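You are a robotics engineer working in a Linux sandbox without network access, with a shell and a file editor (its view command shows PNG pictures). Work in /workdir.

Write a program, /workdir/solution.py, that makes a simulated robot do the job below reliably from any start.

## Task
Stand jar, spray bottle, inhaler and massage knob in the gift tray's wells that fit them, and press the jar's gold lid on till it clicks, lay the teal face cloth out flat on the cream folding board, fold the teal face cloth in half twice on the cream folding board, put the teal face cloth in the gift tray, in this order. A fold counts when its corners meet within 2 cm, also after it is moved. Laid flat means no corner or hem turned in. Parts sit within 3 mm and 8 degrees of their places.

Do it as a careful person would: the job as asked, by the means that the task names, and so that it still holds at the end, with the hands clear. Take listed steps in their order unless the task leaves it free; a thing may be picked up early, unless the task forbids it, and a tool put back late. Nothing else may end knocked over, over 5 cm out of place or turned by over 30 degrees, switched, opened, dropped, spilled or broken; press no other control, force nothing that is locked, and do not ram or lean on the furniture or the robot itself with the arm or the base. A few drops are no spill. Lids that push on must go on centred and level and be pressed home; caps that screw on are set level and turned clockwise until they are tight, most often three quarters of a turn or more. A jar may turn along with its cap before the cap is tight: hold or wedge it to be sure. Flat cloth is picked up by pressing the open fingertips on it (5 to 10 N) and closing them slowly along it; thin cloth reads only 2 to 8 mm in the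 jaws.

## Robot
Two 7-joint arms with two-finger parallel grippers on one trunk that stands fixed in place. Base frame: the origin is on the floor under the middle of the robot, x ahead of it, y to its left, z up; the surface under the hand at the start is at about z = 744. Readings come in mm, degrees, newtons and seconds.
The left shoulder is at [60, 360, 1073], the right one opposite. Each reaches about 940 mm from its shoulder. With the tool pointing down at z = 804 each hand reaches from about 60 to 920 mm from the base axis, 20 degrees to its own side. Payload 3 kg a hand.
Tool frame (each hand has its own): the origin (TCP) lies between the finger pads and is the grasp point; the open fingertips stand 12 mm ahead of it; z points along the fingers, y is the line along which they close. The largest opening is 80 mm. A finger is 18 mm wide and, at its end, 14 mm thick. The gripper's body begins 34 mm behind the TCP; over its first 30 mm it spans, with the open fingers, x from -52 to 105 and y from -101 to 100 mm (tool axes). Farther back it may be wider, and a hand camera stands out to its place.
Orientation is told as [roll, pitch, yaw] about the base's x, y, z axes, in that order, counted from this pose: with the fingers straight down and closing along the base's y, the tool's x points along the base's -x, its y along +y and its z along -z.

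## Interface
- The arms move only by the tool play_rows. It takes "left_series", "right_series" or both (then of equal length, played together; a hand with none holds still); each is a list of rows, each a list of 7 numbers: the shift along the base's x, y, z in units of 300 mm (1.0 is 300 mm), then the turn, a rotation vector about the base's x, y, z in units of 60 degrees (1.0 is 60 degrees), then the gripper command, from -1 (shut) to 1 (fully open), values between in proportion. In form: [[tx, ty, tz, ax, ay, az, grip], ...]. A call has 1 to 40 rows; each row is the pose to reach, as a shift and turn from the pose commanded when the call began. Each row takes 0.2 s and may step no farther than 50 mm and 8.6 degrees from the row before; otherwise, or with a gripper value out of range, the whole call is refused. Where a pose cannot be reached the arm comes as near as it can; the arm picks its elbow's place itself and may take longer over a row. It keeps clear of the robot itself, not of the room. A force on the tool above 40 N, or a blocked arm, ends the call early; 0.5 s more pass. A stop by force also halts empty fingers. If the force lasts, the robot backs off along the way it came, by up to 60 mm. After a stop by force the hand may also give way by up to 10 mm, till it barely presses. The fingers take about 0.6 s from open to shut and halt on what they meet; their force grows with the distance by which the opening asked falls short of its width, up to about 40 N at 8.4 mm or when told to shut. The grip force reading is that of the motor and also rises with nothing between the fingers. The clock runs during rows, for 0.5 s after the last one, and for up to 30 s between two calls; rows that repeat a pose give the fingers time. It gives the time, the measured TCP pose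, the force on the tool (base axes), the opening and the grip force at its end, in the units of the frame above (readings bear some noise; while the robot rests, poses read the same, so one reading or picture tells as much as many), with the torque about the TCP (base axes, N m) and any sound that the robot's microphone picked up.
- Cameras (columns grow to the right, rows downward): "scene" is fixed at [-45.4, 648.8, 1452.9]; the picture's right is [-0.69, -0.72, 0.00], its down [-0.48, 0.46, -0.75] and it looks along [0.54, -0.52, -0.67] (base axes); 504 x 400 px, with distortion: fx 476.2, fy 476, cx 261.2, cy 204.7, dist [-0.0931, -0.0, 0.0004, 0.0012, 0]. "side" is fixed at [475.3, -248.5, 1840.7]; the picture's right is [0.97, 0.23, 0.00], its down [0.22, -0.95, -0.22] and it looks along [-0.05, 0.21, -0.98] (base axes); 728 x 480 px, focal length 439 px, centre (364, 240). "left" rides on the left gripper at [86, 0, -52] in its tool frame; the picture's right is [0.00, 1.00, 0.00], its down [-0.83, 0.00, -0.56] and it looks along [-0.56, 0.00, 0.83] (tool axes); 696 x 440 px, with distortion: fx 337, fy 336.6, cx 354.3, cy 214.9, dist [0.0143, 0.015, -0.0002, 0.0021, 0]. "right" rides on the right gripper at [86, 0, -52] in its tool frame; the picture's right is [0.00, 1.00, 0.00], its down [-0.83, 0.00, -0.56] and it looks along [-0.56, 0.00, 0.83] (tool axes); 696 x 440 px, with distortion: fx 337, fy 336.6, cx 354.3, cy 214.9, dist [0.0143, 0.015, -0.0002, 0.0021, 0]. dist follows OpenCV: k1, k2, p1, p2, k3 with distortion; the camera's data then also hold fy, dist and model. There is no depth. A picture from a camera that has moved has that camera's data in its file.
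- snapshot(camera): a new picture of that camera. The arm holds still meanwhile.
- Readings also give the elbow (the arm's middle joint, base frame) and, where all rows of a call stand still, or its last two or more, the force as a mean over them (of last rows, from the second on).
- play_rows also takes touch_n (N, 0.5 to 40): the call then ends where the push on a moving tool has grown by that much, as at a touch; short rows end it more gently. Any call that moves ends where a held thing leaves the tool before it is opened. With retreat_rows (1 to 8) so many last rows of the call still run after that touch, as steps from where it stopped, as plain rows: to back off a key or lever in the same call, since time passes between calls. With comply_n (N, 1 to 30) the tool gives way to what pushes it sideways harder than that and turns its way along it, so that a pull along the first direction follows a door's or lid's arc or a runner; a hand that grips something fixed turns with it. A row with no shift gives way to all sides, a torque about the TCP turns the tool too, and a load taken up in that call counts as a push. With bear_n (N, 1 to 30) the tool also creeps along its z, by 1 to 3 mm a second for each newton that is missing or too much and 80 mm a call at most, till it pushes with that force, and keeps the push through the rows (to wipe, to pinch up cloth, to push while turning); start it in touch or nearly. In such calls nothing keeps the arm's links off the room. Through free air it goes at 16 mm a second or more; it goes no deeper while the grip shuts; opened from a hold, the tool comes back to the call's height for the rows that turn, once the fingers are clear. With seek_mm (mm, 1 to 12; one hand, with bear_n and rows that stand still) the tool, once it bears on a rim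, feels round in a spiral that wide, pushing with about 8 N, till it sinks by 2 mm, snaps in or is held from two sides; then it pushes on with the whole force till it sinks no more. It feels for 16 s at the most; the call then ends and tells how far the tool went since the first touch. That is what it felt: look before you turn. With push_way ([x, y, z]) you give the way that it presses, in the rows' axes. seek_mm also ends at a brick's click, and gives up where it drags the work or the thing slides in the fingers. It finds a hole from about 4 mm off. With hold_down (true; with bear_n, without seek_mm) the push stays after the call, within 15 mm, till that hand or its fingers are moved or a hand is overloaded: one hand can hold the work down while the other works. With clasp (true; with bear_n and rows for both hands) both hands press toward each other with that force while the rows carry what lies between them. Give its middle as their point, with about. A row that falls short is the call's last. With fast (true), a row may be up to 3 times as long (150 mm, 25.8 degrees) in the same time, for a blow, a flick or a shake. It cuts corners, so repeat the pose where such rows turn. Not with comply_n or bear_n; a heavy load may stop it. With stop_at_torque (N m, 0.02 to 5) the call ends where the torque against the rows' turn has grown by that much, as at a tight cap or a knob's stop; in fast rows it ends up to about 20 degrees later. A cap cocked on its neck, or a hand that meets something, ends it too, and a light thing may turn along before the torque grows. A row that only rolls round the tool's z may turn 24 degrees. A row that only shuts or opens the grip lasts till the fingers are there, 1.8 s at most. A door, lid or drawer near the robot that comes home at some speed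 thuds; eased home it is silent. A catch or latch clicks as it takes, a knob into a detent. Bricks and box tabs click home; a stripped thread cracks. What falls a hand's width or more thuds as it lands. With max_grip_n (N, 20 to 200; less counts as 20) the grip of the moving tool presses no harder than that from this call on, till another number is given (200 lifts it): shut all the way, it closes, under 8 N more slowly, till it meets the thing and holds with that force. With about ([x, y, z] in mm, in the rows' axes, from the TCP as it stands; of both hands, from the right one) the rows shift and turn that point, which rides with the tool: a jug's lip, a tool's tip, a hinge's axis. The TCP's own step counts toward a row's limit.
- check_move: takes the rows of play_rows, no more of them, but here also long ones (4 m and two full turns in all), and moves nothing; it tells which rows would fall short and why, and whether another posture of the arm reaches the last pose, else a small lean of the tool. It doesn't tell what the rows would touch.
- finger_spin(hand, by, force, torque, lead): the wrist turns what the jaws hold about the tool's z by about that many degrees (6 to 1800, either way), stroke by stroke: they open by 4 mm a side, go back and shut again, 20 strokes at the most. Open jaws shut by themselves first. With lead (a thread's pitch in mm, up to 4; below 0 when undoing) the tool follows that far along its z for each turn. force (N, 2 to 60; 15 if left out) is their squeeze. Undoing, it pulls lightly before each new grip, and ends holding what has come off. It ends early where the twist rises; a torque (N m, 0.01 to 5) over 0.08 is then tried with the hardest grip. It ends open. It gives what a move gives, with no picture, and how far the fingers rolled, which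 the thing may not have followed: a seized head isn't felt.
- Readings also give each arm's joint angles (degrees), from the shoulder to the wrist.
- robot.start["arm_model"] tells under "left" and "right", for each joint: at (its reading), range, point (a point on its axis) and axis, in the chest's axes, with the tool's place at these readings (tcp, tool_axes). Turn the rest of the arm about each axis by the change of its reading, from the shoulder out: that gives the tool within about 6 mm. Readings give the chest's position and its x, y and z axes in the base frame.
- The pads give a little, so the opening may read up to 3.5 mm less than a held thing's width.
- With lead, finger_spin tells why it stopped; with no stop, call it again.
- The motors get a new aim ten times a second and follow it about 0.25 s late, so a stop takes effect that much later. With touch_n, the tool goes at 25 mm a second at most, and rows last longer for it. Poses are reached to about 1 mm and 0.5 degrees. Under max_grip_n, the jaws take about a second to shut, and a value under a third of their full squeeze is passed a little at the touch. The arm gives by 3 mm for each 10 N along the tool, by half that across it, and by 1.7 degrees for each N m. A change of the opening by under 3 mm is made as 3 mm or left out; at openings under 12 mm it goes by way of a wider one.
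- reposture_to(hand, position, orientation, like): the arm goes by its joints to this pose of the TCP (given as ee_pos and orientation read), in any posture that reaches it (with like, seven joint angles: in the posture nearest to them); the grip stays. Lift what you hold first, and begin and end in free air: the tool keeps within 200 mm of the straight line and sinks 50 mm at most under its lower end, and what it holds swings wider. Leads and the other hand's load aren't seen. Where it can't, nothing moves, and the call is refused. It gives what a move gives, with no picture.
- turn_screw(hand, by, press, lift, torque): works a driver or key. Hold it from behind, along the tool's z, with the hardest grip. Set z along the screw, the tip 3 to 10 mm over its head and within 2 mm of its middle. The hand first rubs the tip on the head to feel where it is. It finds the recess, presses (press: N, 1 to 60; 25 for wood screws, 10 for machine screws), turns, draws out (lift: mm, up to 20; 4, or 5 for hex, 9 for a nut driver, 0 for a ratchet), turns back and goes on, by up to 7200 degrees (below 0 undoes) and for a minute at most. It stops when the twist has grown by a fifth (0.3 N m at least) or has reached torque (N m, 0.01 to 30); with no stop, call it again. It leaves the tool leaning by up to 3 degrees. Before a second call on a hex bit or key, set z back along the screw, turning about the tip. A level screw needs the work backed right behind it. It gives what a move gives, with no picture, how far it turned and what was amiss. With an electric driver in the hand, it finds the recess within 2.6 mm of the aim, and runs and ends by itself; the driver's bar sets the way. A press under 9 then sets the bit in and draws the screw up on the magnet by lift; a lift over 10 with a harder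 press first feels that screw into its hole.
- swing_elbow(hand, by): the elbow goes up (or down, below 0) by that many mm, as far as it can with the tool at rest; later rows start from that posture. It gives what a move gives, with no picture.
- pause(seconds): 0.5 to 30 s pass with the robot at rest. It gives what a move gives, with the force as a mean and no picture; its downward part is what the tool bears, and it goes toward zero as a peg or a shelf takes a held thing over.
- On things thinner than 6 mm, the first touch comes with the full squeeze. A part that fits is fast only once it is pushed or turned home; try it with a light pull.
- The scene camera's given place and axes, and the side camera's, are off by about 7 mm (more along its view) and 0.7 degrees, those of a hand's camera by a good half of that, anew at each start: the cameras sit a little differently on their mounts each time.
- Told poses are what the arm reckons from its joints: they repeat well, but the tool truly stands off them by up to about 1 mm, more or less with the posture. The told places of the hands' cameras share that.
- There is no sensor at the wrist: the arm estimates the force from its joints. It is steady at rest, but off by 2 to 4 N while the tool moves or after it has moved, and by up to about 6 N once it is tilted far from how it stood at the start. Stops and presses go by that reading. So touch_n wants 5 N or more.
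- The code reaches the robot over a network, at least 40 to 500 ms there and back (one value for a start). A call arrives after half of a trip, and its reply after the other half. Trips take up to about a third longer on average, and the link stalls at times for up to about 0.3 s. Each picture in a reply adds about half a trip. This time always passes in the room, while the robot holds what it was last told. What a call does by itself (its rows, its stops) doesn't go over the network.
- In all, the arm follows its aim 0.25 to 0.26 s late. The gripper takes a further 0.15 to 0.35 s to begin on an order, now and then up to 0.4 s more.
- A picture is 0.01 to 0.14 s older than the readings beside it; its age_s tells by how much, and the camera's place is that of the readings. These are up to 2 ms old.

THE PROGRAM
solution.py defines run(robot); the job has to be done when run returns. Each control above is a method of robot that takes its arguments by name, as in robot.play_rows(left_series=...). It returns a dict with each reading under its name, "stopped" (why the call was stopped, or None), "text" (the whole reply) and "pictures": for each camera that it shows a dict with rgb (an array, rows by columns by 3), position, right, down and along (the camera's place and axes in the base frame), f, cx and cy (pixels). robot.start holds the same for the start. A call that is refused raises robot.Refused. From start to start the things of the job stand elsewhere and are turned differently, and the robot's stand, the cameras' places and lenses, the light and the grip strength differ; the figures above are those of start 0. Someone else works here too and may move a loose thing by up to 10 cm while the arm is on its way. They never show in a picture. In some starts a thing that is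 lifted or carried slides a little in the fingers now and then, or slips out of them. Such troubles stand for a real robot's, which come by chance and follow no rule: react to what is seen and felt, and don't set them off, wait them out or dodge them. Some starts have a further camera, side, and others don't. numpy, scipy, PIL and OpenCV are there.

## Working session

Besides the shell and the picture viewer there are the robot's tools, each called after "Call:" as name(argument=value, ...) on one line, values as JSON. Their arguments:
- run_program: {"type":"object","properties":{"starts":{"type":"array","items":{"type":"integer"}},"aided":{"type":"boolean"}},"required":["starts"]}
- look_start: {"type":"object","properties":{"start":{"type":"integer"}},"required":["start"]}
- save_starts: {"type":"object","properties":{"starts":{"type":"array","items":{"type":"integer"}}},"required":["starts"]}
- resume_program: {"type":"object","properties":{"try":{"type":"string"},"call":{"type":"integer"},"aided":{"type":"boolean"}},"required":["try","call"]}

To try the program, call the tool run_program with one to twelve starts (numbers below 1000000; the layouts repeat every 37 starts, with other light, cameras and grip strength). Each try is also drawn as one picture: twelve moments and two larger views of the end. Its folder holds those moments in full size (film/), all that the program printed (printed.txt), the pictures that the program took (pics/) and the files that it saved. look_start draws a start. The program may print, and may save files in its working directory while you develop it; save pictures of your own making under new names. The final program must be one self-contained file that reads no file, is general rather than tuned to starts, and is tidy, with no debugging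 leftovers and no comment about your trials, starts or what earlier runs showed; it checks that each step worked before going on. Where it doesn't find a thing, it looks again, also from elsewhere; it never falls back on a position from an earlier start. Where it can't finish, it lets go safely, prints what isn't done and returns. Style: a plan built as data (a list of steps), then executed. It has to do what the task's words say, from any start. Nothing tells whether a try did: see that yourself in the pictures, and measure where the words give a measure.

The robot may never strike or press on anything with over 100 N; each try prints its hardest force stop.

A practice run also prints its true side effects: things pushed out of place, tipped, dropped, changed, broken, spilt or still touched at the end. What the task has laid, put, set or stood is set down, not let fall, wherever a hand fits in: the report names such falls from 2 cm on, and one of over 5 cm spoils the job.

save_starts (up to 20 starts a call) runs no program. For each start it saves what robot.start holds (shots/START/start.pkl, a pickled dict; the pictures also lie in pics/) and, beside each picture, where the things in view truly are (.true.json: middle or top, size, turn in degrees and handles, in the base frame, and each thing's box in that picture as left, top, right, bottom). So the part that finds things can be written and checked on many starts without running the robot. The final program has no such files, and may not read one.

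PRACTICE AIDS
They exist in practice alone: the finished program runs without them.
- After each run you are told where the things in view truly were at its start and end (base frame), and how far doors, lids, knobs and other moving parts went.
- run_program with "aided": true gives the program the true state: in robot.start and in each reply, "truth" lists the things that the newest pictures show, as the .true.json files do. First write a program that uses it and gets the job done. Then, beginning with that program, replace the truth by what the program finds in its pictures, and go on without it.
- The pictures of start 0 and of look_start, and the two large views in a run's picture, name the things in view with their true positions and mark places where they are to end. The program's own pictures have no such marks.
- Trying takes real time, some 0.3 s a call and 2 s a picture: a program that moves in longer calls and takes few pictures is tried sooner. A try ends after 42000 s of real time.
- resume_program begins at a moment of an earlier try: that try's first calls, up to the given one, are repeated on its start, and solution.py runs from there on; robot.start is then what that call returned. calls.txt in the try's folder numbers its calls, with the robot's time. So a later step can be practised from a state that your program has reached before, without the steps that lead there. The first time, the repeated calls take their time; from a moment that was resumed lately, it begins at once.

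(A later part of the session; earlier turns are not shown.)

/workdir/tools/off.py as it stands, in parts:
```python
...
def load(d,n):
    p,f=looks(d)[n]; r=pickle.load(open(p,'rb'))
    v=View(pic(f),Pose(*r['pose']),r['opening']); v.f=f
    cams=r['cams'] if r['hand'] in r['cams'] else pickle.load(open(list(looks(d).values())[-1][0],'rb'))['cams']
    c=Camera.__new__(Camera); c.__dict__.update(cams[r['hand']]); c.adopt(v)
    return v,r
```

```bash
cd /workdir; cat src/50_room.py; cat dev/debug.py
```

```text
# ---------------------------------------------------------------- what is where, and how to keep clear of it

Block = namedtuple("Block", "x y half_x half_y yaw rounding top soft", defaults=(False,))
Grasp = namedtuple("Grasp", "cost hand pose width opening")
Putting = namedtuple("Putting", "cost yaw")

LEANS = (0, 10, 18, 25, 32, 40, 46)
FALLEN_LEANS = (-58, -50, -35, -18, 0, 12, 22, 30, 38)
MOST_YAW = 172
YAWS = range(-170, 171, 10)
GRIP_SLACK = 16.0       # the jaws open this much wider than what they are to take
CLOTH_BITE = 40.0       # their usual opening for a pinch of cloth


def gaps(points, blocks):
    """For each point and block: the distance beside it, and the height above it."""
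    x, y, half_x, half_y, yaw, rounding, top, _ = np.array(blocks, np.float32).T
    points = points.astype(np.float32)
    dx, dy = points[:, :1] - x, points[:, 1:2] - y
    c, s = np.cos(np.radians(yaw)), np.sin(np.radians(yaw))
    u, v = np.abs(dx * c + dy * s) - half_x, np.abs(dy * c - dx * s) - half_y
    return np.hypot(np.maximum(u, 0), np.maximum(v, 0)) + np.minimum(np.maximum(u, v), 0) - rounding, points[:, 2:] - top


def tip_depth(lean):
    """How far the fingertips of a leaning hand reach below its TCP."""
    return FINGERTIP * math.cos(math.radians(lean)) + 9 * abs(math.sin(math.radians(lean)))


def yaws_along(angle):
    return [np.clip(wrap(angle + side), -MOST_YAW, MOST_YAW) for side in (0, 180)]


def lean_for(held):
    """The lean of the hand at which a held thing is upright."""
    return math.degrees(math.atan2(-held.R[0, 2], -held.R[2, 2]))


def by_its_ends(held):
    return abs(held.R[1, 2]) > 0.7


def holding_pose(held, yaw, base):
    """The hand that holds a thing upright with its foot at `base`."""
    R = tool(yaw, -lean_for(held))
    return Pose(base - R @ held.p, R)


def on_its_side(thing, held):
    """What counts as a held thing's foot and upright axes when it is to be laid down."""
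    R = tool() if by_its_ends(held) else tool(0, -wrap(lean_for(held) - 90, 180))
    stance = absolute(Pose(np.zeros(3), R), held)
    return relative(Pose(np.zeros(3), R), upright(at_height(thing.middle(stance), thing.bottom(stance))))


class Room:
    """The places of the board, the tray, the things and the cloth, as last seen."""

    def __init__(self, board):
        self.board = board
        self.low, self.high = board + TABLE_LOW, board + TABLE_HIGH
        self.wall = board[0] + WALL_X
        self.tray = None
        self.stances = {}
        self.cloth = []
        self.failures = []

    def floor_at(self, xy):
        """The height of the surface there, or None off the table."""
        xy = np.asarray(xy)[:2]
        if (xy < self.low - 12).any() or (xy > self.high + 12).any():
            return None
        if self.tray and self.tray.covers(xy):
            return INSERT_Z if self.tray.local(xy)[1] > INSERT_FROM else TRAY_FLOOR_Z
        return BOARD_Z if (np.abs(xy - self.board) < BOARD_HALF).all() else TABLE_Z

    def stands_level(self, thing, stance):
        return stands(stance) and len({self.floor_at(stance.p[:2] + offset) for offset in thing.profile[1, 0] * ring(8)}) == 1

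    def blocks(self, without=()):
        found = [Block(*(self.low + self.high) / 2, *(self.high - self.low) / 2, 0, 0, TABLE_Z),
                 Block(*self.board, BOARD_HALF, BOARD_HALF, 0, 0, BOARD_Z)]
        for low, high, top in KEEP_OUT:
            found.append(Block(*(self.board + np.add(low, high) / 2), *np.subtract(high, low) / 2, 0, 0, top))
        if self.tray:
            (x, y), wall = TRAY_HALF, TRAY_WALL / 2
            parts = [((0, 0), (x, y), TRAY_FLOOR_Z), ((0, (y + INSERT_FROM) / 2), (x, (y - INSERT_FROM) / 2), INSERT_Z)]
            for side in (-1, 1):
                parts += [((side * (x - wall), 0), (wall, y), RIM_Z), ((0, side * (y - wall)), (x, wall), RIM_Z)]
            found += [Block(*self.tray.point(middle), *half, self.tray.yaw, 0, top) for middle, half, top in parts]
        for thing, stance in self.stances.items():
            if thing not in without:
                found += thing.blocks(stance)
        return found + self.cloth

    def hard_blocks(self):
        return [block for block in self.blocks() if not block.soft]

    def crowding(self, hand, pose, opening, blocks):
        """What speaks against this pose of the hand; infinite where it is out of reach or touches something."""
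        reach = reach_left(hand, pose)
        if reach < 0:
            return math.inf
        points = pose.p + hand_points(opening) @ pose.R.T
        wall = self.wall - points[:, 0].max()
        beside, above = gaps(points[points[:, 2] < pose.p[2] + 130], blocks)
        clear = np.maximum(beside, above).min(0)
        soft = np.array([block.soft for block in blocks])
        if wall < 4 or (clear[~soft] < 2.5).any():
            return math.inf
        return float((np.maximum(12 - clear[~soft], 0) ** 2).sum() + 4 * max(5 - clear[soft].min(initial=5), 0)
                     + max(15 - wall, 0) ** 2 + 0.2 * max(20 - reach, 0) ** 2)

    def near(self, point, without=()):
        return [block for block in self.blocks(without) if gaps(point[None], [block])[0] < 220]

    def usual_holds(self, thing, stance):
        """Poses of the hand round a thing's upper end: (cost, pose, width, opening)."""
        axis, widths = stance.R[:, 2], (thing.grip_width, thing.grip_width + GRIP_SLACK)
        if tilt(stance) < 20:
            foot = stance.p - (np.clip(stance.p[0] + 27 - self.wall, 0, 6), 0, 0)
            for lean, yaw in itertools.product(LEANS, YAWS):
                yield 0.5 * lean, Pose(foot + (thing.grip_height - FINGERTIP + tip_depth(lean)) * axis, tool(yaw, -lean)), *widths
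            return
        height = min(thing.grip_height, thing.height + 2)
        point = stance.p + (height if tilt(stance) < 120 else thing.height - height) * axis
        for lean, yaw in itertools.product(FALLEN_LEANS, yaws_along(heading(axis)) if tilt(stance) < 160 else YAWS):
            lowest = max(self.floor_at(point[:2] + 22 * direction(yaw + side)) or TABLE_Z for side in (-90, 90))
            yield 0.5 * abs(lean), Pose(at_height(point, max(point[2], lowest + 3 + tip_depth(lean))), tool(yaw, -lean)), *widths

    def awkward_holds(self, thing, stance):
        """Other poses of the hand, for a thing in a tight place: anywhere along it, askew, or by its ends."""
        axis = stance.R[:, 2]
        if not 20 < tilt(stance) < 160:
            ways = [(0, thing.height - 4 if axis[2] > 0 else 4, yaw, 0) for yaw in YAWS]
        else:
            ways = [(abs(skew) + 40 * abs(share - 0.5), share * thing.height, yaw, skew) for share in (0.15, 0.33, 0.5, 0.67, 0.85)
                    for skew in (0, -22, 22) for yaw in yaws_along(heading(axis) + skew)]
        holds = [(cost, stance.p + height * axis, yaw, thing.width_at(height), abs(skew) / 2) for cost, height, yaw, skew in ways]
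        if abs(axis[2]) < 0.25:
            holds += [(25, thing.middle(stance), yaw, thing.height, 0) for yaw in yaws_along(heading(axis) + 90)]
        for (cost, point, yaw, width, extra), lean, high, slack in itertools.product(holds, FALLEN_LEANS, (0, 1), (GRIP_SLACK, 7)):
            if width + extra + 6 < 80:
                pose = Pose(point + high * (tip_depth(lean) - 4) * UP, tool(yaw, -lean))
                yield 30 + cost + 0.5 * abs(lean) + 10 * high - 2 * (slack - GRIP_SLACK), pose, width, min(width + extra + slack, 80)

    def misgiving(self, hand, pose):
        """What speaks against a pose like those that have failed."""
        return sum(80 for other in self.failures if other.hand == hand and dist(other.pose.p, pose.p) < 10 and turn_between(other.pose, pose) < 22)

    def landings(self, thing, share, way):
        """Where a fingertip may come down to shove a thing: behind it, or else on its back. (cost, point, length of the stroke)"""
        stance = self.stances[thing]
        point = stance.p + share * thing.height * stance.R[:, 2]
        offsets = (point - thing.hull(stance))[:, :2]
        behind = (offsets @ way)[np.abs(offsets @ across(way)) < 20].max(initial=0) + 22
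        floors = [self.floor_at(point[:2] + along * way) for along in (-behind, 0, 35, 130)]
        if None not in floors:
            yield 0, at_height(point[:2] - behind * way, max(floors[:3]) + 5), behind + 35
        radius = np.interp(share * thing.height, *thing.profile.T[::-1])
        top = thing.hull(stance)[:, 2].max() if stands(stance) else max(point[2], TABLE_Z + radius) + radius
        if floors[-1] is not None:
            for part, depth in itertools.product((1.2, 0.6, 0.2, -0.1, -0.4), (4, 9, 14)):
                yield 450 - 250 * part - 3 * depth, at_height(point[:2] - part * radius * way, top - depth), part * radius + 40

    def pushing(self, thing):
        """The best way to shove a thing by one of its ends: (cost, hand, first pose, last pose), or None."""
        middle, found = thing.middle(self.stances[thing]), []
        blocks, others = self.near(middle), self.near(middle, (thing,))
        goal = self.tray.point(COMPARTMENT) if self.tray.covers(middle) else \
            self.board if middle[0] < self.wall - 110 else np.array([self.board[0], middle[1]])
        for way, share in itertools.product(ring(12), (0.2, 0.8)):
            for (penalty, point, stroke), hand, lean, yaw in itertools.product(
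                    self.landings(thing, share, way), HANDS, (0, 22, 30, 35, 37), range(-90, 91, 30)):
                start = Pose(point + tip_depth(lean) * UP, tool(yaw, -lean))
                end = shifted(start, at_height(stroke * way, 0))
                cost = penalty + 700 * (1 - way @ unit(goal - middle[:2])) + 0.5 * lean + self.misgiving(hand, start)
                least = min(found, key=first, default=[math.inf])[0]
                if cost < least and (cost := cost + self.crowding(hand, start, 0, others if penalty else blocks)) < least:
                    found.append((cost + max(self.crowding(hand, between(start, end, part), 0, others) for part in (0.5, 1)), hand, start, end))
        return min((push for push in found if push[0] < math.inf), key=first, default=None)

    def grasps(self, hand, thing, stance, without=(), awkward=False):
        """The best way to hold the thing for each slant that it may have between the fingers."""
        blocks, best = self.near(stance.p, (thing, *without)), {}
        for cost, pose, width, opening in (self.awkward_holds if awkward else self.usual_holds)(thing, stance):
            slant = round(lean_for(relative(pose, stance)) / 3)
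            cost += 0.05 * abs(angles_of(pose.R)[0] - bearing(hand, stance.p))
            cost += self.misgiving(hand, pose)
            least = best[slant].cost if slant in best else math.inf
            if cost < least and (cost := cost + self.crowding(hand, pose, round(opening), blocks)) < least:
                best[slant] = Grasp(cost, hand, pose, width, opening)
        return list(best.values())

    def putting(self, hand, held, base, opening, without=()):
        """The best way to stand a held thing at `base`; its cost is infinite if there is none."""
        blocks = self.near(base, without)
        if by_its_ends(held) or not -80 < lean_for(held) < 50:
            return Putting(math.inf, 0)
        return min(Putting(self.crowding(hand, holding_pose(held, yaw, base), round(opening), blocks)
                           + 0.05 * abs(yaw - bearing(hand, base)), yaw) for yaw in YAWS)

    def transfers(self, thing, stance, goal, without=(), laying=False, awkward=False):
        """The ways for one hand to stand, or lay, the thing at `goal`: (cost, taking, putting), the best first."""
        found = []
        for hand in HANDS:
            for take in self.grasps(hand, thing, stance, awkward=awkward):
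                held = relative(take.pose, stance)
                rest = on_its_side(thing, held) if laying else held
                put = self.putting(hand, rest, goal, take.opening, (thing, *without))
                if put.cost < math.inf:
                    found.append((take.cost + put.cost + 0.5 * abs(lean_for(rest)), take, put))
        return sorted(found, key=first)

    def reaching(self, hand, point, yaw):
        """The hand at this point, leaning, swung round and raised no more than it has to be: (cost, pose)."""
        axis = at_height(across(direction(bearing(hand, point))), 0)
        blocks = self.hard_blocks()
        for rise, swing in itertools.product((0, 14), (0, 20, -20)):
            poses = [(lean, Pose(point + rise * UP, turn(axis, -lean) @ tool(yaw + swing))) for lean in (0, 8, 16, 22, 27, 35, -12, -25)]
            cost, pose = min(((self.crowding(hand, pose, CLOTH_BITE, blocks) + abs(lean), pose) for lean, pose in poses), key=first)
            if cost < math.inf:
                break
        return cost + abs(swing) + 2 * rise, pose

    def pinching(self, hand, pinch, bite):
        """The ways to set the open fingertips on the cloth, one on each side of its edge: (cost, yaw, pose)."""
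        middle = pinch.edge + bite.depth * pinch.inward
        floor = self.floor_at(middle) or TABLE_Z
        blocks, found = self.near(at_height(middle, floor)), []
        for side, lean in itertools.product((90, -90), (0, 12, -12, 22, -22, 32, -32)):
            yaw = wrap(heading(pinch.inward) + side)
            R = turn(at_height(across(pinch.inward), 0), -bite.roll) @ tool(yaw, -lean)
            pose = Pose(at_height(middle, floor + tip_depth(lean) + 2 + (bite.opening / 2 + 7) * math.sin(math.radians(bite.roll))), R)
            found.append((self.crowding(hand, shifted(pose, 10 * UP), bite.opening, blocks) + 2 * abs(lean), yaw, pose))
        return sorted((option for option in found if option[0] < math.inf), key=first)

    def free_spots(self, thing):
        """Places on the board with room for a hand, those that both hands reach best first."""
        spots = [at_height(self.board + offset, BOARD_Z) for offset in itertools.product((-130, -40, 50), (-120, 0, 120))]
        spots = [s for s in spots if all(dist(s[:2], stance.p[:2]) > 80 for t, stance in self.stances.items() if t is not thing)]
        return sorted(spots, key=lambda s: max(dist(s, SHOULDER[hand]) for hand in HANDS))

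    def path(self, hand, start, goal, opening, load=None, without=(), margin=14.0):
        """Poses from `start` to `goal`: up, across as low as things allow, and down. `load` is points in the tool frame."""
        count = max(math.ceil(dist(start.p[:2], goal.p[:2]) / 15), math.ceil(turn_between(start, goal) / 5), 1)
        shape = hand_points(opening) if load is None else np.vstack([hand_points(opening), load])
        blocks, poses = self.blocks(without), []
        for k in range(count + 1):
            pose = between(start, goal, k / count)
            if 0 < k < count:
                pose = shifted(pose, -max(stretch(hand, pose) - 703, 0) * at_height(direction(bearing(hand, pose.p)), 0))
                pose = shifted(pose, (-max((pose.p + shape @ pose.R.T)[:, 0].max() - self.wall + 10, 0), 0, 0))
            beside, above = gaps(pose.p + shape @ pose.R.T, blocks)
            poses.append(shifted(pose, max(margin - above[beside < margin + 4].min(initial=margin), 0) * UP))
        heights = ndimage.maximum_filter1d([pose.p[2] for pose in poses], 5)
        steps = np.arange(count + 1)
        heights = (heights - 12.0 * np.abs(steps[:, None] - steps)).max(1)
        poses = [Pose(at_height(pose.p, z), pose.R) for pose, z in zip(poses, heights)]
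        path = [start]
        for pose in poses + [goal]:
            if dist(pose.p, path[-1].p) > 0.5 or turn_between(pose, path[-1]) > 0.2:
                path.append(pose)
        return path[1:] or [goal]

    def viewpoint(self, hand, target, height, yaw=0.0, aslant=0.0):
        """A pose from which the hand's camera, that high above it, sees the target well, from straight above or aslant."""
        options = []
        for pitch, aside, swing in itertools.product((22, 12, 2, -8, -18), (0, 8, 16), (0, 0.5, 1)):
            toward, slant = yaw + swing * (bearing(hand, target) - yaw), CAMERA_TILT - pitch - 7 + aside
            R = tool(toward, pitch)
            camera = at_height(target[:2] - height * math.tan(math.radians(slant)) * direction(toward), target[2] + height)
            pose = Pose(camera - R @ CAMERA_SPOT, R)
            if reach_left(hand, pose) > 5 and (pose.p + hand_points(80) @ R.T)[:, 0].max() < self.wall - 20:
                options.append((abs(slant - aslant) + 2 * aside + 0.2 * abs(toward - yaw), pose))
        return min(options, key=first, default=(0, None))[1]


# ================= development only
import time as _time, pickle as _pickle, traceback as _tb
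np.set_printoptions(precision=1, suppress=True, linewidth=200)
def log(*a):
    with open('log.txt', 'a') as f: print(*a, file=f)
_calls = [0]
class _Robot:
    def __init__(s, r): s.r = r; s.start = r.start; s.Refused = r.Refused
    def __getattr__(s, name):
        def call(**kw):
            t0 = _time.time(); _calls[0] += 1
            try: r = getattr(s.r, name)(**kw)
            except s.Refused as e: log('REFUSED', name, e); _calls[0] -= 1; raise
            if r.get('clock', 0) > _last.get('limit', 1700): raise KeyboardInterrupt('time limit')
            if name == 'snapshot':
                tr = r.get('truth') or []
                c = [t for t in tr if t['name'] == 'teal face cloth']
                _last['truth'] = tr
                log(f'#{_calls[0]} look', kw['camera'], *[(t['own_corners'], t['lies_open'], t['top_z']) for t in c if _last.get('cloth')])
            elif 'clock' in r and 'left_ee_pos' in r:
                hs = [h for h in HANDS if h + '_series' in kw or kw.get('hand') == h] or HANDS
                o = {k: v for k, v in kw.items() if not k.endswith('series')}
                log(f"#{_calls[0]} [{r['clock']:.1f} +{_time.time()-t0:.0f}s]", len(kw.get(hs[0] + '_series', [])), o or '', *[f"{h[0].upper()} {r[h+'_ee_pos']} {r[h+'_orientation']} w{r[h+'_width']} g{r[h+'_gripper_force']} F{r[h+'_ft_force']} J{np.round(r[h+'_joint angles']).astype(int).tolist()}" for h in hs], r['stopped'] or '', *[(k, v) for k, v in r.items() if 'sound' in k or 'heard' in k or 'out of reach' in k])
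            else: log(f'#{_calls[0]}', name, r['text'][:300])
            return r
        return call
_last = {'cloth': True}
def _wrap(cls, name):
    f = getattr(cls, name)
    def show(a):
        if isinstance(a, Thing): return a.name
        if isinstance(a, Pose): return f'P{a.p}'
        if isinstance(a, Grasp): return f'G({a.cost:.0f},{a.hand},{angles_of(a.pose.R)[:2].round()},w{a.width:.0f}/{a.opening:.0f})'
        if isinstance(a, Handling): return f'H({a.cost:.0f},' + ' '.join(f'{h[0]}{p.edge}{heading(p.inward):.0f}' for h, p in a.pinches.items()) + f' n{len(next(iter(a.paths.values()))) if a.paths else 0})'
        if isinstance(a, Cloth): return f'Cloth(area {a.area/CLOTH_SIDE**2:.2f} whole {a.whole} ' + ' '.join(f'{c.tip}{heading(c.hems[0]):.0f}/{heading(c.hems[1]):.0f}' for c in a.corners) + ')'
        if isinstance(a, (tuple, list)) and not hasattr(a, '_fields'): return '(' + ', '.join(show(x) for x in a) + ')'
        if isinstance(a, dict): return str(list(a))
        if isinstance(a, (View, Plan)) or callable(a): return type(a).__name__
        if isinstance(a, float): return f'{a:.2f}'
        return str(a)[:160]
    def g(self, *a, **k):
        log('>', name, *map(show, a))
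        try: r = f(self, *a, **k)
        except Trouble: raise
        except Exception: log('EXC', _tb.format_exc()[-600:]); raise
        log('<', name, show(r)); return r
    setattr(cls, name, g)
_look = Arms.look
def _look2(self, hand):
    v = _look(self, hand); w = _last.get('worker')
    _pickle.dump(dict(clock=self.reading['clock'], extra={k: getattr(w, k) for k in ('side',) if hasattr(w, k)}, hand=hand, pose=tuple(v.hand), opening=v.opening, cams={h: c.__dict__ for h, c in self.cameras.items()}, truth=_last.get('truth'),
                      board=w and w.room and w.room.board, tray=w and w.room and w.room.tray and tuple(w.room.tray)), open(f'v{_calls[0]:03d}.pkl', 'wb'))
    v.number = _calls[0]
    return v
Arms.look = _look2
_init = Worker.__init__
def _init2(self, robot): _init(self, robot); _last['worker'] = self
Worker.__init__ = _init2
for _c in [c for c in list(globals().values()) if isinstance(c, type) and issubclass(c, Worker)]:
    for _n in list(_c.__dict__):
        if callable(_c.__dict__[_n]) and _n not in ('__init__', 'park', 'follow', 'travel', 'nearest_hands', 'place_of', 'holding_pose', 'still_holds', 'view_of', 'note_things', 'note_thing', 'note_cloth', 'let_go', 'load_stance', 'handling', 'drape', 'flat_middle', 'turn_over', 'stowing', 'untwist_', 'sheet_plans', 'triangle_plans', 'trail_plans', 'second_folds', 'first_fold', 'foldings', 'stowings', 'towing', 'misgiving', 'hiding', 'at_place', 'see_box', 'see_tips', 'see_stack', 'see_stowed', 'fit_tray', 'look_at_load', 'sits_home', 'lower', 'over_place') and not _n.startswith('_'): _wrap(_c, _n)
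_release = Folder.release
def _release2(self, hands, opening):
    if _last.get('shots', False):
        for h in hands: self.arms.look(h)
    _release(self, hands, opening)
Folder.release = _release2
PLAN = [s._replace(action=getattr(Folder, s.action.__name__)) for s in PLAN]
_run = run
def run(robot):
    try: _run(_Robot(robot))
    except BaseException: log(_tb.format_exc()); print(_tb.format_exc()[-300:])
```

```bash
cd /workdir; python3 - <<'E'
import pickle,glob,numpy as np
last={}
for f in sorted(glob.glob('runs/048_start140/v*.pkl')):
    d=pickle.load(open(f,'rb'))
    for t in d['truth'] or []:
        if t['name'] in('massage knob','brown gift tray','inhaler'):
            p=np.array(t.get('middle') or t.get('top'))
            if t['name'] not in last or np.linalg.norm(p-last[t['name']])>3:
                print(f[-8:],round(d['clock']),t['name'],p,{k:v for k,v in t.items() if k in('turn','tilt','size')})
                last[t['name']]=p
d=pickle.load(open('runs/048_start140/v133.pkl','rb')); print(d['board'],d['tray']); print([t for t in d['truth'] if 'cloth' in t['name']])
E
grep -n "look" runs/048_start140/log.txt | sed -n 36,130p | cut -c1-150 | awk 'NR%3==1'
```

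```text
v002.pkl 2 brown gift tray None {'size': [206.0, 268.0, 30.0], 'tilt': 0}
235:#113 look left ([[634.0, 51.0, 747.0], [548.0, -160.0, 762.0], [457.0, -85.0, 754.0], [606.0, 66.0, 754.0]], 0.48, 797.0)
245:#119 look right ([[634.0, 51.0, 747.0], [548.0, -160.0, 762.0], [457.0, -85.0, 754.0], [606.0, 66.0, 754.0]], 0.48, 797.0)
273:#137 look right ([[555.0, 273.0, 744.0], [425.0, 38.0, 777.0], [673.0, -72.0, 747.0], [649.0, 208.0, 747.0]], 0.83, 787.0)
301:#155 look right ([[468.0, 297.0, 743.0], [429.0, 28.0, 778.0], [691.0, -48.0, 747.0], [630.0, 227.0, 747.0]], 0.83, 786.0)
329:#173 look right ([[476.0, 290.0, 743.0], [430.0, 22.0, 777.0], [692.0, -58.0, 747.0], [635.0, 224.0, 747.0]], 0.83, 788.0)
357:#191 look right ([[638.0, 319.0, 746.0], [477.0, 91.0, 790.0], [606.0, -96.0, 749.0], [432.0, 145.0, 751.0]], 0.55, 792.0)
385:#209 look right ([[473.0, 299.0, 744.0], [638.0, 161.0, 810.0], [658.0, -45.0, 774.0], [638.0, 245.0, 758.0]], 0.45, 810.0)
413:#227 look right ([[439.0, 239.0, 747.0], [529.0, 76.0, 752.0], [668.0, -56.0, 766.0], [654.0, 240.0, 754.0]], 0.69, 790.0)
441:#245 look right ([[446.0, 256.0, 747.0], [526.0, 33.0, 761.0], [657.0, -49.0, 773.0], [655.0, 245.0, 754.0]], 0.72, 790.0)
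469:#264 look left ([[562.0, 355.0, 743.0], [475.0, 89.0, 775.0], [674.0, -36.0, 763.0], [543.0, 176.0, 747.0]], 0.62, 785.0)
498:#283 look left ([[624.0, 340.0, 745.0], [472.0, 96.0, 783.0], [634.0, -80.0, 749.0], [454.0, 149.0, 747.0]], 0.5, 787.0)
526:#301 look left ([[644.0, 232.0, 753.0], [667.0, -51.0, 775.0], [455.0, -74.0, 747.0], [439.0, 224.0, 747.0]], 0.81, 789.0)
554:#319 look left ([[402.0, 240.0, 747.0], [435.0, -47.0, 771.0], [701.0, -51.0, 753.0], [696.0, 245.0, 755.0]], 0.97, 784.0)
582:#337 look left ([[702.0, 242.0, 753.0], [657.0, -36.0, 776.0], [413.0, -57.0, 747.0], [404.0, 243.0, 747.0]], 0.93, 794.0)
610:#354 look right ([[702.0, 242.0, 753.0], [657.0, -36.0, 776.0], [413.0, -57.0, 747.0], [404.0, 243.0, 747.0]], 0.93, 794.0)
638:#372 look right ([[494.0, 251.0, 748.0], [525.0, -35.0, 747.0], [690.0, -55.0, 753.0], [696.0, 242.0, 756.0]], 0.76, 787.0)
666:#390 look right ([[633.0, 250.0, 751.0], [673.0, -23.0, 753.0], [587.0, -95.0, 748.0], [468.0, 178.0, 747.0]], 0.63, 796.0)
704:#414 look right ([[403.0, 243.0, 747.0], [434.0, -40.0, 772.0], [698.0, -50.0, 753.0], [696.0, 246.0, 756.0]], 0.96, 785.0)
733:#433 look right ([[422.0, 182.0, 747.0], [496.0, -84.0, 770.0], [702.0, -37.0, 747.0], [609.0, 47.0, 754.0]], 0.42, 785.0)
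761:#451 look right ([[701.0, 249.0, 747.0], [440.0, 188.0, 767.0], [391.0, -27.0, 747.0], [688.0, -45.0, 747.0]], 0.93, 789.0)
789:#469 look right ([[696.0, 246.0, 747.0], [433.0, 177.0, 764.0], [403.0, -44.0, 747.0], [701.0, -47.0, 747.0]], 0.93, 788.0)
820:#487 look right ([[698.0, 245.0, 747.0], [434.0, 180.0, 769.0], [401.0, -41.0, 747.0], [698.0, -49.0, 747.0]], 0.93, 792.0)
848:#505 look right ([[698.0, 246.0, 747.0], [431.0, 182.0, 771.0], [403.0, -41.0, 747.0], [700.0, -48.0, 747.0]], 0.92, 792.0)
876:#523 look right ([[692.0, 247.0, 747.0], [426.0, 178.0, 771.0], [403.0, -45.0, 747.0], [700.0, -47.0, 747.0]], 0.92, 793.0)
904:#541 look right ([[694.0, 246.0, 747.0], [429.0, 179.0, 773.0], [403.0, -45.0, 747.0], [699.0, -48.0, 747.0]], 0.94, 793.0)
932:#559 look right ([[639.0, 327.0, 743.0], [432.0, 141.0, 779.0], [560.0, -83.0, 747.0], [525.0, 85.0, 747.0]], 0.69, 786.0)
962:#577 look right ([[699.0, 241.0, 751.0], [743.0, -51.0, 747.0], [457.0, -98.0, 747.0], [408.0, 196.0, 751.0]], 1.0, 755.0)
994:#598 look left ([[691.0, 241.0, 748.0], [735.0, -53.0, 747.0], [735.0, -46.0, 758.0], [694.0, 248.0, 759.0]], 0.5, 787.0)Traceback (most recent call last):
  File "<stdin>", line 8, in <module>
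TypeError: unsupported operand type(s) for -: 'NoneType' and 'NoneType'
```

```bash
cd /workdir; cat src/35_cloth.py; sed -n 1,143p src/10_head.py
```

```text
# ---------------------------------------------------------------- the cloth

CLOTH_SIDE = 296.0
CLOTH_Z = 748.0
STRIPE = (18.0, 30.0)       # from the striped hem
TIP_ROUNDING = 7.0
CORNER_INSET = 14.0         # a pinch lies this far along the hem from its corner

Pinch = namedtuple("Pinch", "edge inward")      # a point of the outline, and the direction into the cloth


class Corner(namedtuple("Corner", "tip hems")):
    """A free corner, with the directions of its striped hem and of its plain one."""

    def pinch(self, hem):
        return Pinch(self.tip + CORNER_INSET * self.hems[hem], self.hems[1 - hem])


def corner_parts(hems, step):
    """The patches round a corner with these hems, as weights: two of teal, one of the stripe, two beside the cloth."""
    half = round(48 / step)
    offsets = np.stack(np.meshgrid(*[np.arange(-half, half + 1) * step] * 2, indexing="ij"), -1)
    along, inward = np.moveaxis(offsets @ hems.T, -1, 0)
    near = (along > 3) & (along < 24)
    parts = (near & (inward > 3) & (inward < STRIPE[0] - 3), near & (inward > STRIPE[1] + 3) & (inward < STRIPE[1] + 9),
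             near & (inward > STRIPE[0] + 3) & (inward < STRIPE[1] - 3),
             (along > -8) & (along < -2.5) & (inward > -6) & (inward < 32),
             (inward > -8) & (inward < -2.5) & (along > -6) & (along < 24))
    return [np.float32(part / part.sum()) for part in parts]


class Cloth:
    """The cloth as a picture shows it from above."""

    def __init__(self, plan, teal, shape):
        self.plan, self.teal, self.shape = plan, teal, shape
        contour = max(cv2.findContours(shape.astype(np.uint8), cv2.RETR_EXTERNAL, cv2.CHAIN_APPROX_NONE)[0], key=len)
        self.outline = ndimage.gaussian_filter1d(plan.place(contour[:, 0, ::-1]), 1.5, axis=0, mode="wrap")
        self.area = shape.sum() * plan.step ** 2
        self.middle = plan.grid[shape].mean(0)
        self.whole = not (ndimage.binary_dilation(shape, iterations=4) & ~plan.seen).any()

    def corners(self):
        """The corners that lie free, known by their right angle and the end of a stripe."""
        rows, columns = (slice(max(c.min() - 35, 0), c.max() + 35) for c in np.nonzero(self.shape))
        shapes = [np.array([direction(a), side * across(direction(a))]) for a in range(0, 360, 6) for side in (-1, 1)]
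        beside = self.plan.seen & ~self.shape
        maps = [np.float32(m[rows, columns]) for m in (self.teal, self.teal, self.shape & ~self.teal, beside, beside)]
        scores = np.array([np.prod([cv2.filter2D(m, -1, part, borderType=cv2.BORDER_CONSTANT)
                                    for m, part in zip(maps, corner_parts(hems, self.plan.step))], 0) for hems in shapes])
        found = []
        for _ in range(6):
            best, row, column = np.unravel_index(scores.argmax(), scores.shape)
            if scores[best, row, column] < 0.85:
                break
            top, left = max(row - 12, 0), max(column - 12, 0)
            window = scores[:, top:row + 13, left:column + 13]
            alike, down, right = np.nonzero(window > scores[best, row, column] - 0.04)
            tip = self.plan.place([rows.start + top + down.mean(), columns.start + left + right.mean()])
            found.append(Corner(tip, np.array([unit(hem) for hem in np.mean([shapes[k] for k in alike], 0)])))
            window[:] = 0
        return found

    def covers(self, points):
        return self.plan.read(self.shape.astype(np.float32), points) > 0.5

    def pinch_near(self, xy):
        """The pinch at the point of the outline that is nearest to xy."""
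        edge = self.outline[np.linalg.norm(self.outline - xy, axis=1).argmin()]
        around = edge + 25 * ring(36)
        return Pinch(edge, unit((around[self.covers(around)] - edge).sum(0)))

    def bulges(self):
        """Pinches where the outline juts out, the sharpest first."""
        filled = self.covers(self.outline[:, None] + 30 * ring(36)).mean(1) - np.linalg.norm(self.outline - self.middle, axis=1) / 1500
        peaks = np.nonzero(filled == ndimage.minimum_filter1d(filled, 45, mode="wrap"))[0]
        return [self.pinch_near(self.outline[k]) for k in sorted(peaks, key=lambda k: filled[k])]

    def ends(self):
        """Pinches at the two points of the outline that lie farthest apart."""
        points = self.outline[::3]
        lengths = np.linalg.norm(points[:, None] - points, axis=-1)
        return [self.pinch_near(points[k]) for k in np.unravel_index(lengths.argmax(), lengths.shape)]

    def hem_run(self, corner, hem):
        """How far one of a corner's hems runs on in the open, about straight."""
        for length in range(30, 140, 5):
            point = corner.tip + length * corner.hems[hem]
            pinch = self.pinch_near(point)
            if dist(pinch.edge, point) > 3 + 0.1 * length or pinch.inward @ corner.hems[1 - hem] < 0.85:
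                break
        return length

    def box(self, ahead):
        """The corners of the smallest rectangle round the cloth: near right, far right, far left, near left."""
        points = cv2.boxPoints(cv2.minAreaRect(self.outline.astype(np.float32))).astype(float)
        along = max((unit(b - a) for a, b in zip(points, np.roll(points, 1, 0))), key=lambda side: side @ ahead)
        return np.array([max(points, key=lambda p: p @ (x * along + y * across(along))) for x, y in ((-1, -1), (1, -1), (1, 1), (-1, 1))])

    def square(self):
        """The tips of the four corners, ordered as those of the box, if the cloth lies flat; else None."""
        if len(self.corners) != 4:
            return None
        tips = np.array([min((corner.tip for corner in self.corners), key=lambda tip: dist(tip, p)) for p in self.box((1, 0))])
        sides = np.linalg.norm(tips - np.roll(tips, 1, 0), axis=1)
        diagonals = np.linalg.norm(tips[:2] - tips[2:], axis=1) / math.sqrt(2)
        inside = tips + 12 * np.array([unit(tips.mean(0) - tip) for tip in tips])
        filled = self.covers(np.linspace(inside, np.roll(inside, 1, 0), 40)).all()
        return tips if filled and min(*sides, *diagonals) > CLOTH_SIDE - 16 else None

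    def blocks(self):
        """Columns as high as the cloth may be heaped."""
        depth = ndimage.distance_transform_edt(self.shape)[::20, ::20] * self.plan.step
        highest = 80 if self.area < 0.4 * CLOTH_SIDE ** 2 else 40
        return [Block(*xy, 0, 0, 0, 20, TABLE_Z + min(25 + 1.3 * d, highest), True)
                for xy, d in zip(self.plan.grid[::20, ::20][depth > 6], depth[depth > 6])]


def sight_cloth(view, low, high, least=2500):
    """The largest patch of the cloth that the view shows between these bounds, or None."""
    plan = Plan(view, low, high, CLOTH_Z, 1.5)
    teal = ndimage.binary_opening((likeness(plan.colour, *TEAL) > 0.3) & plan.seen, iterations=1)
    labels, count = ndimage.label(ndimage.binary_fill_holes(cv2.morphologyEx(teal.astype(np.uint8), cv2.MORPH_CLOSE, disc(8))))
    areas = np.bincount(labels.ravel(), minlength=2)[1:] * plan.step ** 2
    return Cloth(plan, teal, labels == areas.argmax() + 1) if areas.max() > least else None


def layer_tips(view, box, corner, z):
    """The tips of the layers at this corner of a folded cloth's box; none if they don't lie orderly.

    The outline shows the tips that stick out, and the end of the stripe that of the top layer.
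    """
    tip = box[corner]
    outward = np.array([unit(tip - box[corner - 1]), unit(tip - box[(corner + 1) % 4])])
    plan = Plan(view, tip - 150, tip + 150, z, 0.75)
    near = (np.abs((tip - plan.grid) @ outward.T - 45) < 60).all(-1)
    teal = ndimage.binary_opening((likeness(plan.colour, *TEAL) > 0.3) & plan.seen, iterations=2)
    if (teal & near).sum() < 4000:
        return []
    level = plan.colour[..., 2]
    pale = (cv2.morphologyEx(teal.astype(np.uint8), cv2.MORPH_CLOSE, disc(13)) > 0) & (level > np.median(level[teal]) + 0.3)
    even = ndimage.gaussian_gradient_magnitude(level, 1.0) < 0.022
    labels, count = ndimage.label(ndimage.binary_opening(pale & even & near & ~teal, iterations=2))
    if not count:
        return []
    stripe = plan.grid[labels == np.bincount(labels.ravel())[1:].argmax() + 1]
    along = np.linalg.svd(stripe - stripe.mean(0), full_matrices=False)[2][0]
    along, aside = sorted((way * np.sign(way @ outward.sum(0)) for way in (along, across(along))), key=lambda way: -abs(way @ along))
    reach = stripe @ along
    tips = [stripe[reach > reach.max() - 8].mean(0) + 3.5 * along + (np.mean(STRIPE) + 3) * aside]
    points = plan.grid[teal & near]
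    for way in (direction(15) @ outward, direction(75) @ outward):
        tips.append(points[(points @ way).argmax()] + TIP_ROUNDING * (outward.sum(0) - way))
    log('tips', np.ptp(reach), *tips) #DBG
    return tips


def scatter(tips):
    return max((dist(a, b) for a, b in itertools.combinations(tips, 2)), default=math.inf)
"""Pack a gift tray: four things into their wells, the lid onto the jar, and a face cloth
that is spread on the folding board, folded twice and laid into the tray's compartment.

Lengths are in mm, angles in degrees, all in the robot's base frame.
"""
import contextlib
import functools
import itertools
import math
from collections import namedtuple

import cv2
import numpy as np
from scipy import ndimage
from scipy.optimize import least_squares
from scipy.spatial import cKDTree
from scipy.spatial.transform import Rotation

HANDS = ("left", "right")
OTHER = {"left": "right", "right": "left"}
SIDE = {"left": 1, "right": -1}
UP = np.array([0.0, 0.0, 1.0])

# Measures of the workplace, from the board's middle.
TABLE_Z = 740.0
BOARD_Z = 744.0
BOARD_HALF = 183.0
EDGE_BLOOM = 1.7                            # the bright board looks this much wider
TABLE_LOW, TABLE_HIGH = np.array([-220.0, -475.0]), np.array([220.0, 505.0])
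WALL_X = 228.0
KEEP_OUT = (((-170, 605), (230, 1100), 1010), ((-450, 530), (-210, 1100), 830),
            ((15, -1000), (230, -495), 1010), ((-230, -1000), (15, -530), 830))

# Measures of the tray, in its own frame: x along the row of wells, y toward that row.
TRAY_HALF = np.array([103.0, 134.0])
TRAY_WALL = 4.0
TRAY_FLOOR_Z, INSERT_Z, RIM_Z = 744.0, 760.2, 770.0
INSERT_FROM = 65.0
COMPARTMENT, COMPARTMENT_HALF = np.array([0.0, -33.0]), np.array([98.0, 97.0])
WELLS = {"jar": (-69.8, 98.2, 22.5), "spray bottle": (-16.9, 98.2, 15.8),
         "inhaler": (28.1, 98.2, 9.2), "massage knob": (72.1, 98.2, 12.7)}

# Measures of the robot; those of a hand are in its tool frame.
SHOULDER = {"left": np.array([60.0, 360.0, 1073.0]), "right": np.array([60.0, -360.0, 1073.0])}
UPPER_ARM, FOREARM, WRIST_OFFSET, WRIST_BACK = 326.6, 392.8, 88.0, 207.0
CAMERA_SPOT = np.array([86.0, 0.0, -52.0])
CAMERA_TILT = 34.0
PAD_SPOT = np.array([0.3, 44.8, 1.4])       # the middle of what the camera sees of an open finger's pad
FINGERTIP = 12.0

Pose = namedtuple("Pose", "p R")            # a place and axes (columns)


class Trouble(Exception):
    """A step cannot be completed."""


# ---------------------------------------------------------------- geometry

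def first(option):
    return option[0]


def unit(v):
    v = np.asarray(v, float)
    return v / max(np.linalg.norm(v), 1e-9)


def dist(a, b):
    return float(np.linalg.norm(np.subtract(a, b)))


def at_height(xy, z):
    xy = np.asarray(xy, float)[..., :2]
    return np.concatenate([xy, np.full(xy.shape[:-1] + (1,), float(z))], -1)


def heading(v):
    return math.degrees(math.atan2(v[1], v[0]))


def direction(angle):
    return np.array([math.cos(math.radians(angle)), math.sin(math.radians(angle))])


def across(v):
    return np.array([-v[1], v[0]])


def spin(angle):
    return np.column_stack([direction(angle), direction(angle + 90)])


def wrap(angle, period=360.0):
    return (angle + period / 2) % period - period / 2


def ring(n):
    a = np.arange(n) * 2 * math.pi / n
    return np.column_stack([np.cos(a), np.sin(a)])


def disc(radius):
    return cv2.getStructuringElement(cv2.MORPH_ELLIPSE, (2 * int(radius) + 1,) * 2)


def turn(axis, angle):
    return Rotation.from_rotvec(unit(axis) * math.radians(angle)).as_matrix()


def tool(yaw=0.0, pitch=0.0, roll=0.0):
    """The tool's axes for an orientation; a negative pitch points the fingers ahead."""
    return Rotation.from_euler("xyz", [roll, pitch, yaw], degrees=True).as_matrix() * [-1, 1, -1]


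def angles_of(R):
    """Yaw, pitch and roll of the tool's axes."""
    return Rotation.from_matrix(R * [-1, 1, -1]).as_euler("xyz", degrees=True)[::-1]


def shifted(pose, by):
    return Pose(pose.p + by, pose.R)


def between(a, b, share):
    return Pose(a.p + (b.p - a.p) * share, tool(*(angles_of(a.R) * (1 - share) + angles_of(b.R) * share)))


def turn_between(a, b):
    """The turn from one pose to another, by a way that does not lead through the yaw of 180."""
    return max(math.degrees(Rotation.from_matrix(b.R @ a.R.T).magnitude()), *np.abs(angles_of(b.R) - angles_of(a.R)))


def relative(frame, pose):
    return Pose((pose.p - frame.p) @ frame.R, frame.R.T @ pose.R)


def absolute(frame, pose):
    return Pose(frame.p + frame.R @ pose.p, frame.R @ pose.R)


def upright(p):
    return Pose(np.asarray(p, float), np.eye(3))
```

```bash
cd /workdir; python3 - <<'E'
import pickle,glob,numpy as np
last={}
d=pickle.load(open('runs/048_start140/v133.pkl','rb')); print(d['board'],d['tray']); print([t for t in d['truth'] if 'cloth' not in t['name']][:3])
for f in sorted(glob.glob('runs/048_start140/v*.pkl')):
    d=pickle.load(open(f,'rb'))
    for t in d['truth'] or []:
        if t['name'] in('massage knob','brown gift tray','inhaler'):
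            p=next(np.array(v) for k,v in t.items() if isinstance(v,list) and len(v)==3 and k!='size')
            if t['name'] not in last or np.linalg.norm(p-last[t['name']])>3:
                print(f[-8:],round(d['clock']),t['name'],p,{k:v for k,v in t.items() if k in('turn','tilt')})
                last[t['name']]=p
E
sed -n 690,725p runs/048_start140/log.txt | sed -e 's/ J\[[^]]*\]//g' | cut -c1-330
```

```text
[571.43336516  74.45282923] (array([ 633.79607711, -258.63224933]), np.float64(84.58551089949273))
[{'name': 'brown gift tray', 'centre': [619.0, -218.0, 755.0], 'size': [206.0, 268.0, 30.0], 'yaw': 88.0, 'tilt': 0, 'foot_top_z': [740.0, 770.0]}, {'name': 'green balm jar', 'centre': [518.0, -283.0, 763.0], 'size': [44.0, 44.0, 38.0], 'yaw': -159.0, 'tilt': 0, 'foot_top_z': [744.0, 782.0]}, {'name': 'sealed spray bottle', 'centre': [520.0, -231.0, 783.0], 'size': [30.0, 30.0, 78.0], 'yaw': 131.0, 'tilt': 0, 'foot_top_z': [744.0, 821.0]}]
v002.pkl 2 brown gift tray [ 633. -262.  755.] {'tilt': 0}
v080.pkl 165 brown gift tray [ 632. -259.  755.] {'tilt': 0}
v133.pkl 298 brown gift tray [ 619. -218.  755.] {'tilt': 0}
#406 [1104.0 +3s] 5  L [569.9, 96.6, 1114.1] [0.4, 22.3, 0.2] w79.9 g0.0 F[-0.9, -1.3, 1.5] 
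#407 look left ([[403.0, 243.0, 747.0], [434.0, -40.0, 772.0], [698.0, -50.0, 753.0], [696.0, 246.0, 756.0]], 0.96, 785.0)
< see_cloth Cloth(area 0.97 whole True [403.7 240.8]-0/-90 [697.4 243.7]-179/-89 [698.9 -51. ]180/90 [429.4 -51. ]39/129)
> handle H(173,r[598.9 -52.5]85 l[404.8 239.6]-45 n7)
> pinch H(173,r[598.9 -52.5]85 l[404.8 239.6]-45 n7)
#408 [1114.1 +18s] 22  L [416.1, 228.7, 848.9] [3.8, -0.1, -135.1] w40.0 g0.1 F[0.8, -1.6, 1.6] 
#409 look left ([[403.0, 243.0, 747.0], [434.0, -40.0, 772.0], [698.0, -50.0, 753.0], [696.0, 246.0, 756.0]], 0.96, 785.0)
pinch error [-0.9  0.4]
#410 [1119.1 +11s] 16  R [600.6, -36.5, 849.7] [3.9, 0.0, -5.0] w40.0 g0.1 F[3.1, -1.6, -0.6] 
> untwist right P[600.3 -36.6 849.9]
#411 [1121.2 +6s] 6  R [599.4, -36.9, 1001.1] [4.0, -0.1, -5.0] w40.0 g0.0 F[1.4, -1.9, -1.9] 
#412 [1125.8 +12s] 0 {'hand': 'right', 'position': [599.4333651647873, -36.608055601189676, 1000.0], 'orientation': [0, 0, -5.000000000000001], 'like': [30.942815554297567, 10, 0, 115, 0, 55, 35.94281555429757]} R [599.4, -36.1, 999.3] [0.0, -0.1, -5.2] w40.0 g0.1 F[2.4, -2.3, -1.1] 
< untwist None
#413 [1128.2 +8s] 7  R [600.3, -37.4, 850.3] [4.2, 0.0, -4.8] w40.0 g0.0 F[1.8, -2.7, 1.0] 
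#414 look right ([[403.0, 243.0, 747.0], [434.0, -40.0, 772.0], [698.0, -50.0, 753.0], [696.0, 246.0, 756.0]], 0.96, 785.0)
pinch error [0.5 2. ]
#415 [1130.7 +7s] 3  L [415.7, 228.7, 781.6] [3.8, 0.0, -135.1] w40.0 g0.0 F[0.6, -1.7, 2.9] R [600.8, -34.5, 781.9] [4.1, 0.0, -4.8] w40.0 g0.0 F[0.3, -0.8, -1.8] 
#416 [1132.9 +14s] 2 {'touch_n': 5} L [415.6, 228.7, 760.5] [4.1, -0.1, -135.1] w40.0 g0.2 F[-0.3, -2.2, 6.4] stopped in row 2 (left hand): the force on the tool changed by as much as was asked; the commanded pose now lies on the row's line, as far along as the tool got
#417 [1135.2 +25s] 2 {'touch_n': 5} R [600.8, -34.7, 759.2] [4.1, 0.0, -4.8] w40.0 g0.1 F[0.5, -0.3, -0.3] stopped in row 2 (right hand): the force on the tool changed by as much as was asked; the commanded pose now lies on the row's line, as far along as the tool got
#418 [1143.1 +92s] 7 {'bear_n': 6} L [415.9, 228.5, 760.2] [4.3, 0.2, -135.1] w5.4 g5.5 F[-0.6, -2.5, 6.0] R [601.3, -33.2, 759.4] [4.2, -0.1, -5.1] w7.0 g4.3 F[-0.7, 0.2, 5.8] 
< pinch True
#419 [1145.6 +30s] 15  L [380.5, 276.2, 915.4] [-0.4, -0.1, -148.0] w0.0 g25.4 F[1.1, -2.8, -0.1] R [500.4, -47.0, 913.5] [-0.4, -0.1, -17.7] w4.1 g33.3 F[2.8, -2.4, -1.7] stopped in row 8 (left hand): the held thing left the tool; the commanded pose is now the measured one
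#420 [1149.9 +58s] 17  L [631.3, 310.0, 785.5] [0.0, -0.1, -168.5] w0.0 g25.5 F[1.6, -2.3, 2.3] R [631.2, -15.4, 785.3] [-0.1, -0.2, -38.3] w4.1 g32.8 F[3.2, -0.8, 0.1] 
> release ['right', 'left'] 40.00
#421 [1151.5 +18s] 1  L [631.2, 310.2, 785.4] [0.0, -0.1, -168.5] w40.0 g0.0 F[1.7, -2.3, 2.3] R [631.4, -15.6, 785.0] [-0.2, -0.1, -38.4] w40.0 g0.1 F[3.3, -1.3, 0.0] 
#422 [1153.4 +20s] 5  L [631.0, 310.5, 874.6] [0.0, -0.1, -168.5] w40.0 g0.0 F[1.6, -1.4, 1.3] R [631.6, -15.7, 875.1] [-0.1, -0.1, -38.3] w40.0 g0.2 F[1.9, -2.8, -1.8] 
< release None
< handle False
> see_cloth None
#423 [1154.6 +2s] 1  R [630.7, -15.4, 887.3] [-0.2, -0.1, -38.3] w40.0 g0.1 F[1.2, -1.2, -2.1] 
#424 [1158.8 +9s] 16  R [330.3, -479.8, 1099.2] [0.3, 0.2, -0.5] w79.9 g0.0 F[3.0, -1.4, -1.1] 
#425 [1160.0 +2s] 1  L [630.4, 310.2, 889.3] [0.0, -0.1, -168.5] w40.0 g0.0 F[0.0, -2.6, 1.1] 
#426 [1165.8 +12s] 24  L [574.7, 111.5, 1113.1] [0.1, 20.7, -9.6] w79.9 g0.1 F[2.4, -1.5, 1.1] 
#427 [1167.1 +3s] 2  L [571.5, 99.6, 1114.4] [0.0, 22.3, 0.0] w79.9 g0.1 F[1.6, -1.6, 0.3] 
#428 look left ([[422.0, 182.0, 747.0], [496.0, -84.0, 770.0], [702.0, -37.0, 747.0], [609.0, 47.0, 754.0]], 0.42, 785.0)
< see_cloth Cloth(area 0.42 whole True [419.3 178.3]-2/-92 [462.9 176. ]180/-90 [494.3 -97.2]53/143 [610.9  45.2]164/-106)
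```

```bash
cd /workdir; ls -d runs/*_start29 runs/*_start66 runs/*_start103 runs/*_start140 2>/dev/null; for r in $(ls -d runs/*_start29 runs/*_start66 runs/*_start103 2>/dev/null); do echo $r; grep -A14 "> take massage knob" $r/log.txt | sed -e 's/ J\[[^]]*\]//g' | cut -c1-170 | head -16; done; sed -n 1,75p src/30_things.py
```

```text
runs/025_start29
runs/048_start140
runs/025_start29
> take massage knob G(1,left,0,-20)
#102 [192.6 +12s] 16  L [556.2, 330.9, 843.7] [-0.1, 0.1, -19.8] w53.0 g0.2 F[-1.7, -0.9, 1.3] 
#103 look left
> search_thing massage knob
> search function [-16.2 255.8] massage knob
#104 [194.4 +3s] 3  L [556.5, 331.1, 911.2] [0.0, 0.2, -19.8] w53.0 g0.0 F[-0.1, -1.6, -0.2] 
#105 [196.5 +5s] 7  L [590.1, 330.3, 959.2] [-0.2, 21.7, -0.3] w80.0 g0.2 F[2.0, -1.5, -2.3] 
#106 look left
> examine View massage knob
#107 [203.2 +15s] 11  L [543.1, 349.7, 944.2] [0.3, 2.2, -54.9] w80.0 g0.1 F[-1.1, -0.8, 0.3] 
#108 look left
examine 2.708933149528668 [559.1 334.1 771. ] 19.557267763737002 -134.46975634502857
< examine True
< search True
< search_thing None
--


# ---------------------------------------------------------------- the round things

def tilt(stance):
    return math.degrees(math.acos(np.clip(stance.R[2, 2], -1, 1)))


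def stands(stance):
    return tilt(stance) < 7


class Thing:
    """A round thing: its profile (radius, height), the tint that gives it away, and where it is gripped."""

    def __init__(self, name, profile, tint, spread, tinted, grip_height, grip_width):
        self.name, self.tint, self.spread, self.tinted = name, tint, spread, tinted
        self.grip_height, self.grip_width = grip_height, grip_width
        self.profile = np.array(profile, float)
        self.radius, self.height = self.profile.max(0)
        line = np.vstack([[0, 0], self.profile, [0, self.height]])
        length = np.concatenate([[0], np.linalg.norm(np.diff(line, axis=0), axis=1).cumsum()])
        steps = np.arange(0, length[-1], 0.05)
        line = ndimage.gaussian_filter1d([np.interp(steps, length, c) for c in line.T], 12, mode="nearest")
        dr, dz = np.gradient(line, axis=1)
        slope = np.unwrap(np.arctan2(-dr, dz))
        progress = steps / 1.5 + np.concatenate([[0], np.abs(np.diff(slope)).cumsum()]) / 0.12
        keep = np.unique(progress.astype(int), return_index=True)[1]
        self.surface = self.revolve(*line[:, keep])
        self.normals = self.revolve(np.cos(slope[keep]), np.sin(slope[keep]))

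    @staticmethod
    def revolve(r, z, count=72):
        return np.dstack([r[:, None, None] * ring(count), np.repeat(z[:, None], count, 1)])

    def middle(self, stance):
        return stance.p + self.height / 2 * stance.R[:, 2]

    def width_at(self, height):
        """Its width under a finger at that height."""
        return 2 * np.interp(height + np.linspace(-8, 8, 9), *self.profile.T[::-1]).max()

    def bottom(self, stance):
        return self.hull(stance)[:, 2].min()

    def resting(self, R, xy, floor):
        """Its stance with these axes on that floor, with its middle over xy."""
        stance = Pose(at_height(xy, floor) - self.height / 2 * R[:, 2], R)
        return shifted(stance, (floor - self.bottom(stance)) * UP)

    def blocks(self, stance):
        """Columns that cover it."""
        radii = np.maximum.accumulate(self.profile[::-1, 0])[::-1]
        if stands(stance):
            return [Block(*stance.p[:2], 0, 0, 0, r, stance.p[2] + z) for r, z in zip(radii[:-1], self.profile[1:, 1])]
        heights = np.linspace(0.1, 0.9, 5) * self.height
        return [Block(x, y, 0, 0, 0, r, z + r) for (x, y, z), r in
                zip(stance.p + heights[:, None] * stance.R[:, 2], np.interp(heights, *self.profile.T[::-1]) + 2)]

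    def hull(self, stance):
        return self.revolve(*self.profile.T, 12).reshape(-1, 3) @ stance.R.T + stance.p

    def shadow(self, view, stance, mask):
        """Fill the pixels that the thing covers."""
        rings = self.revolve(*self.profile.T, 24) @ stance.R.T + stance.p
        pixels = np.round(view.project(rings) * 16).astype(np.int32)
        for a, b in zip(pixels, pixels[1:]):
            cv2.fillConvexPoly(mask, cv2.convexHull(np.vstack([a, b])), 1, shift=4)
        return mask

    def outline(self, view, stance, lowest=0.0):
        """The surface points on the thing's outline in this view, above a height, with their normals."""
        points, normals = self.surface @ stance.R.T + stance.p, self.normals @ stance.R.T
        facing = ((points - view.place) * normals).sum(-1) < 0
        rim = facing != np.roll(facing, 1, 1)
```

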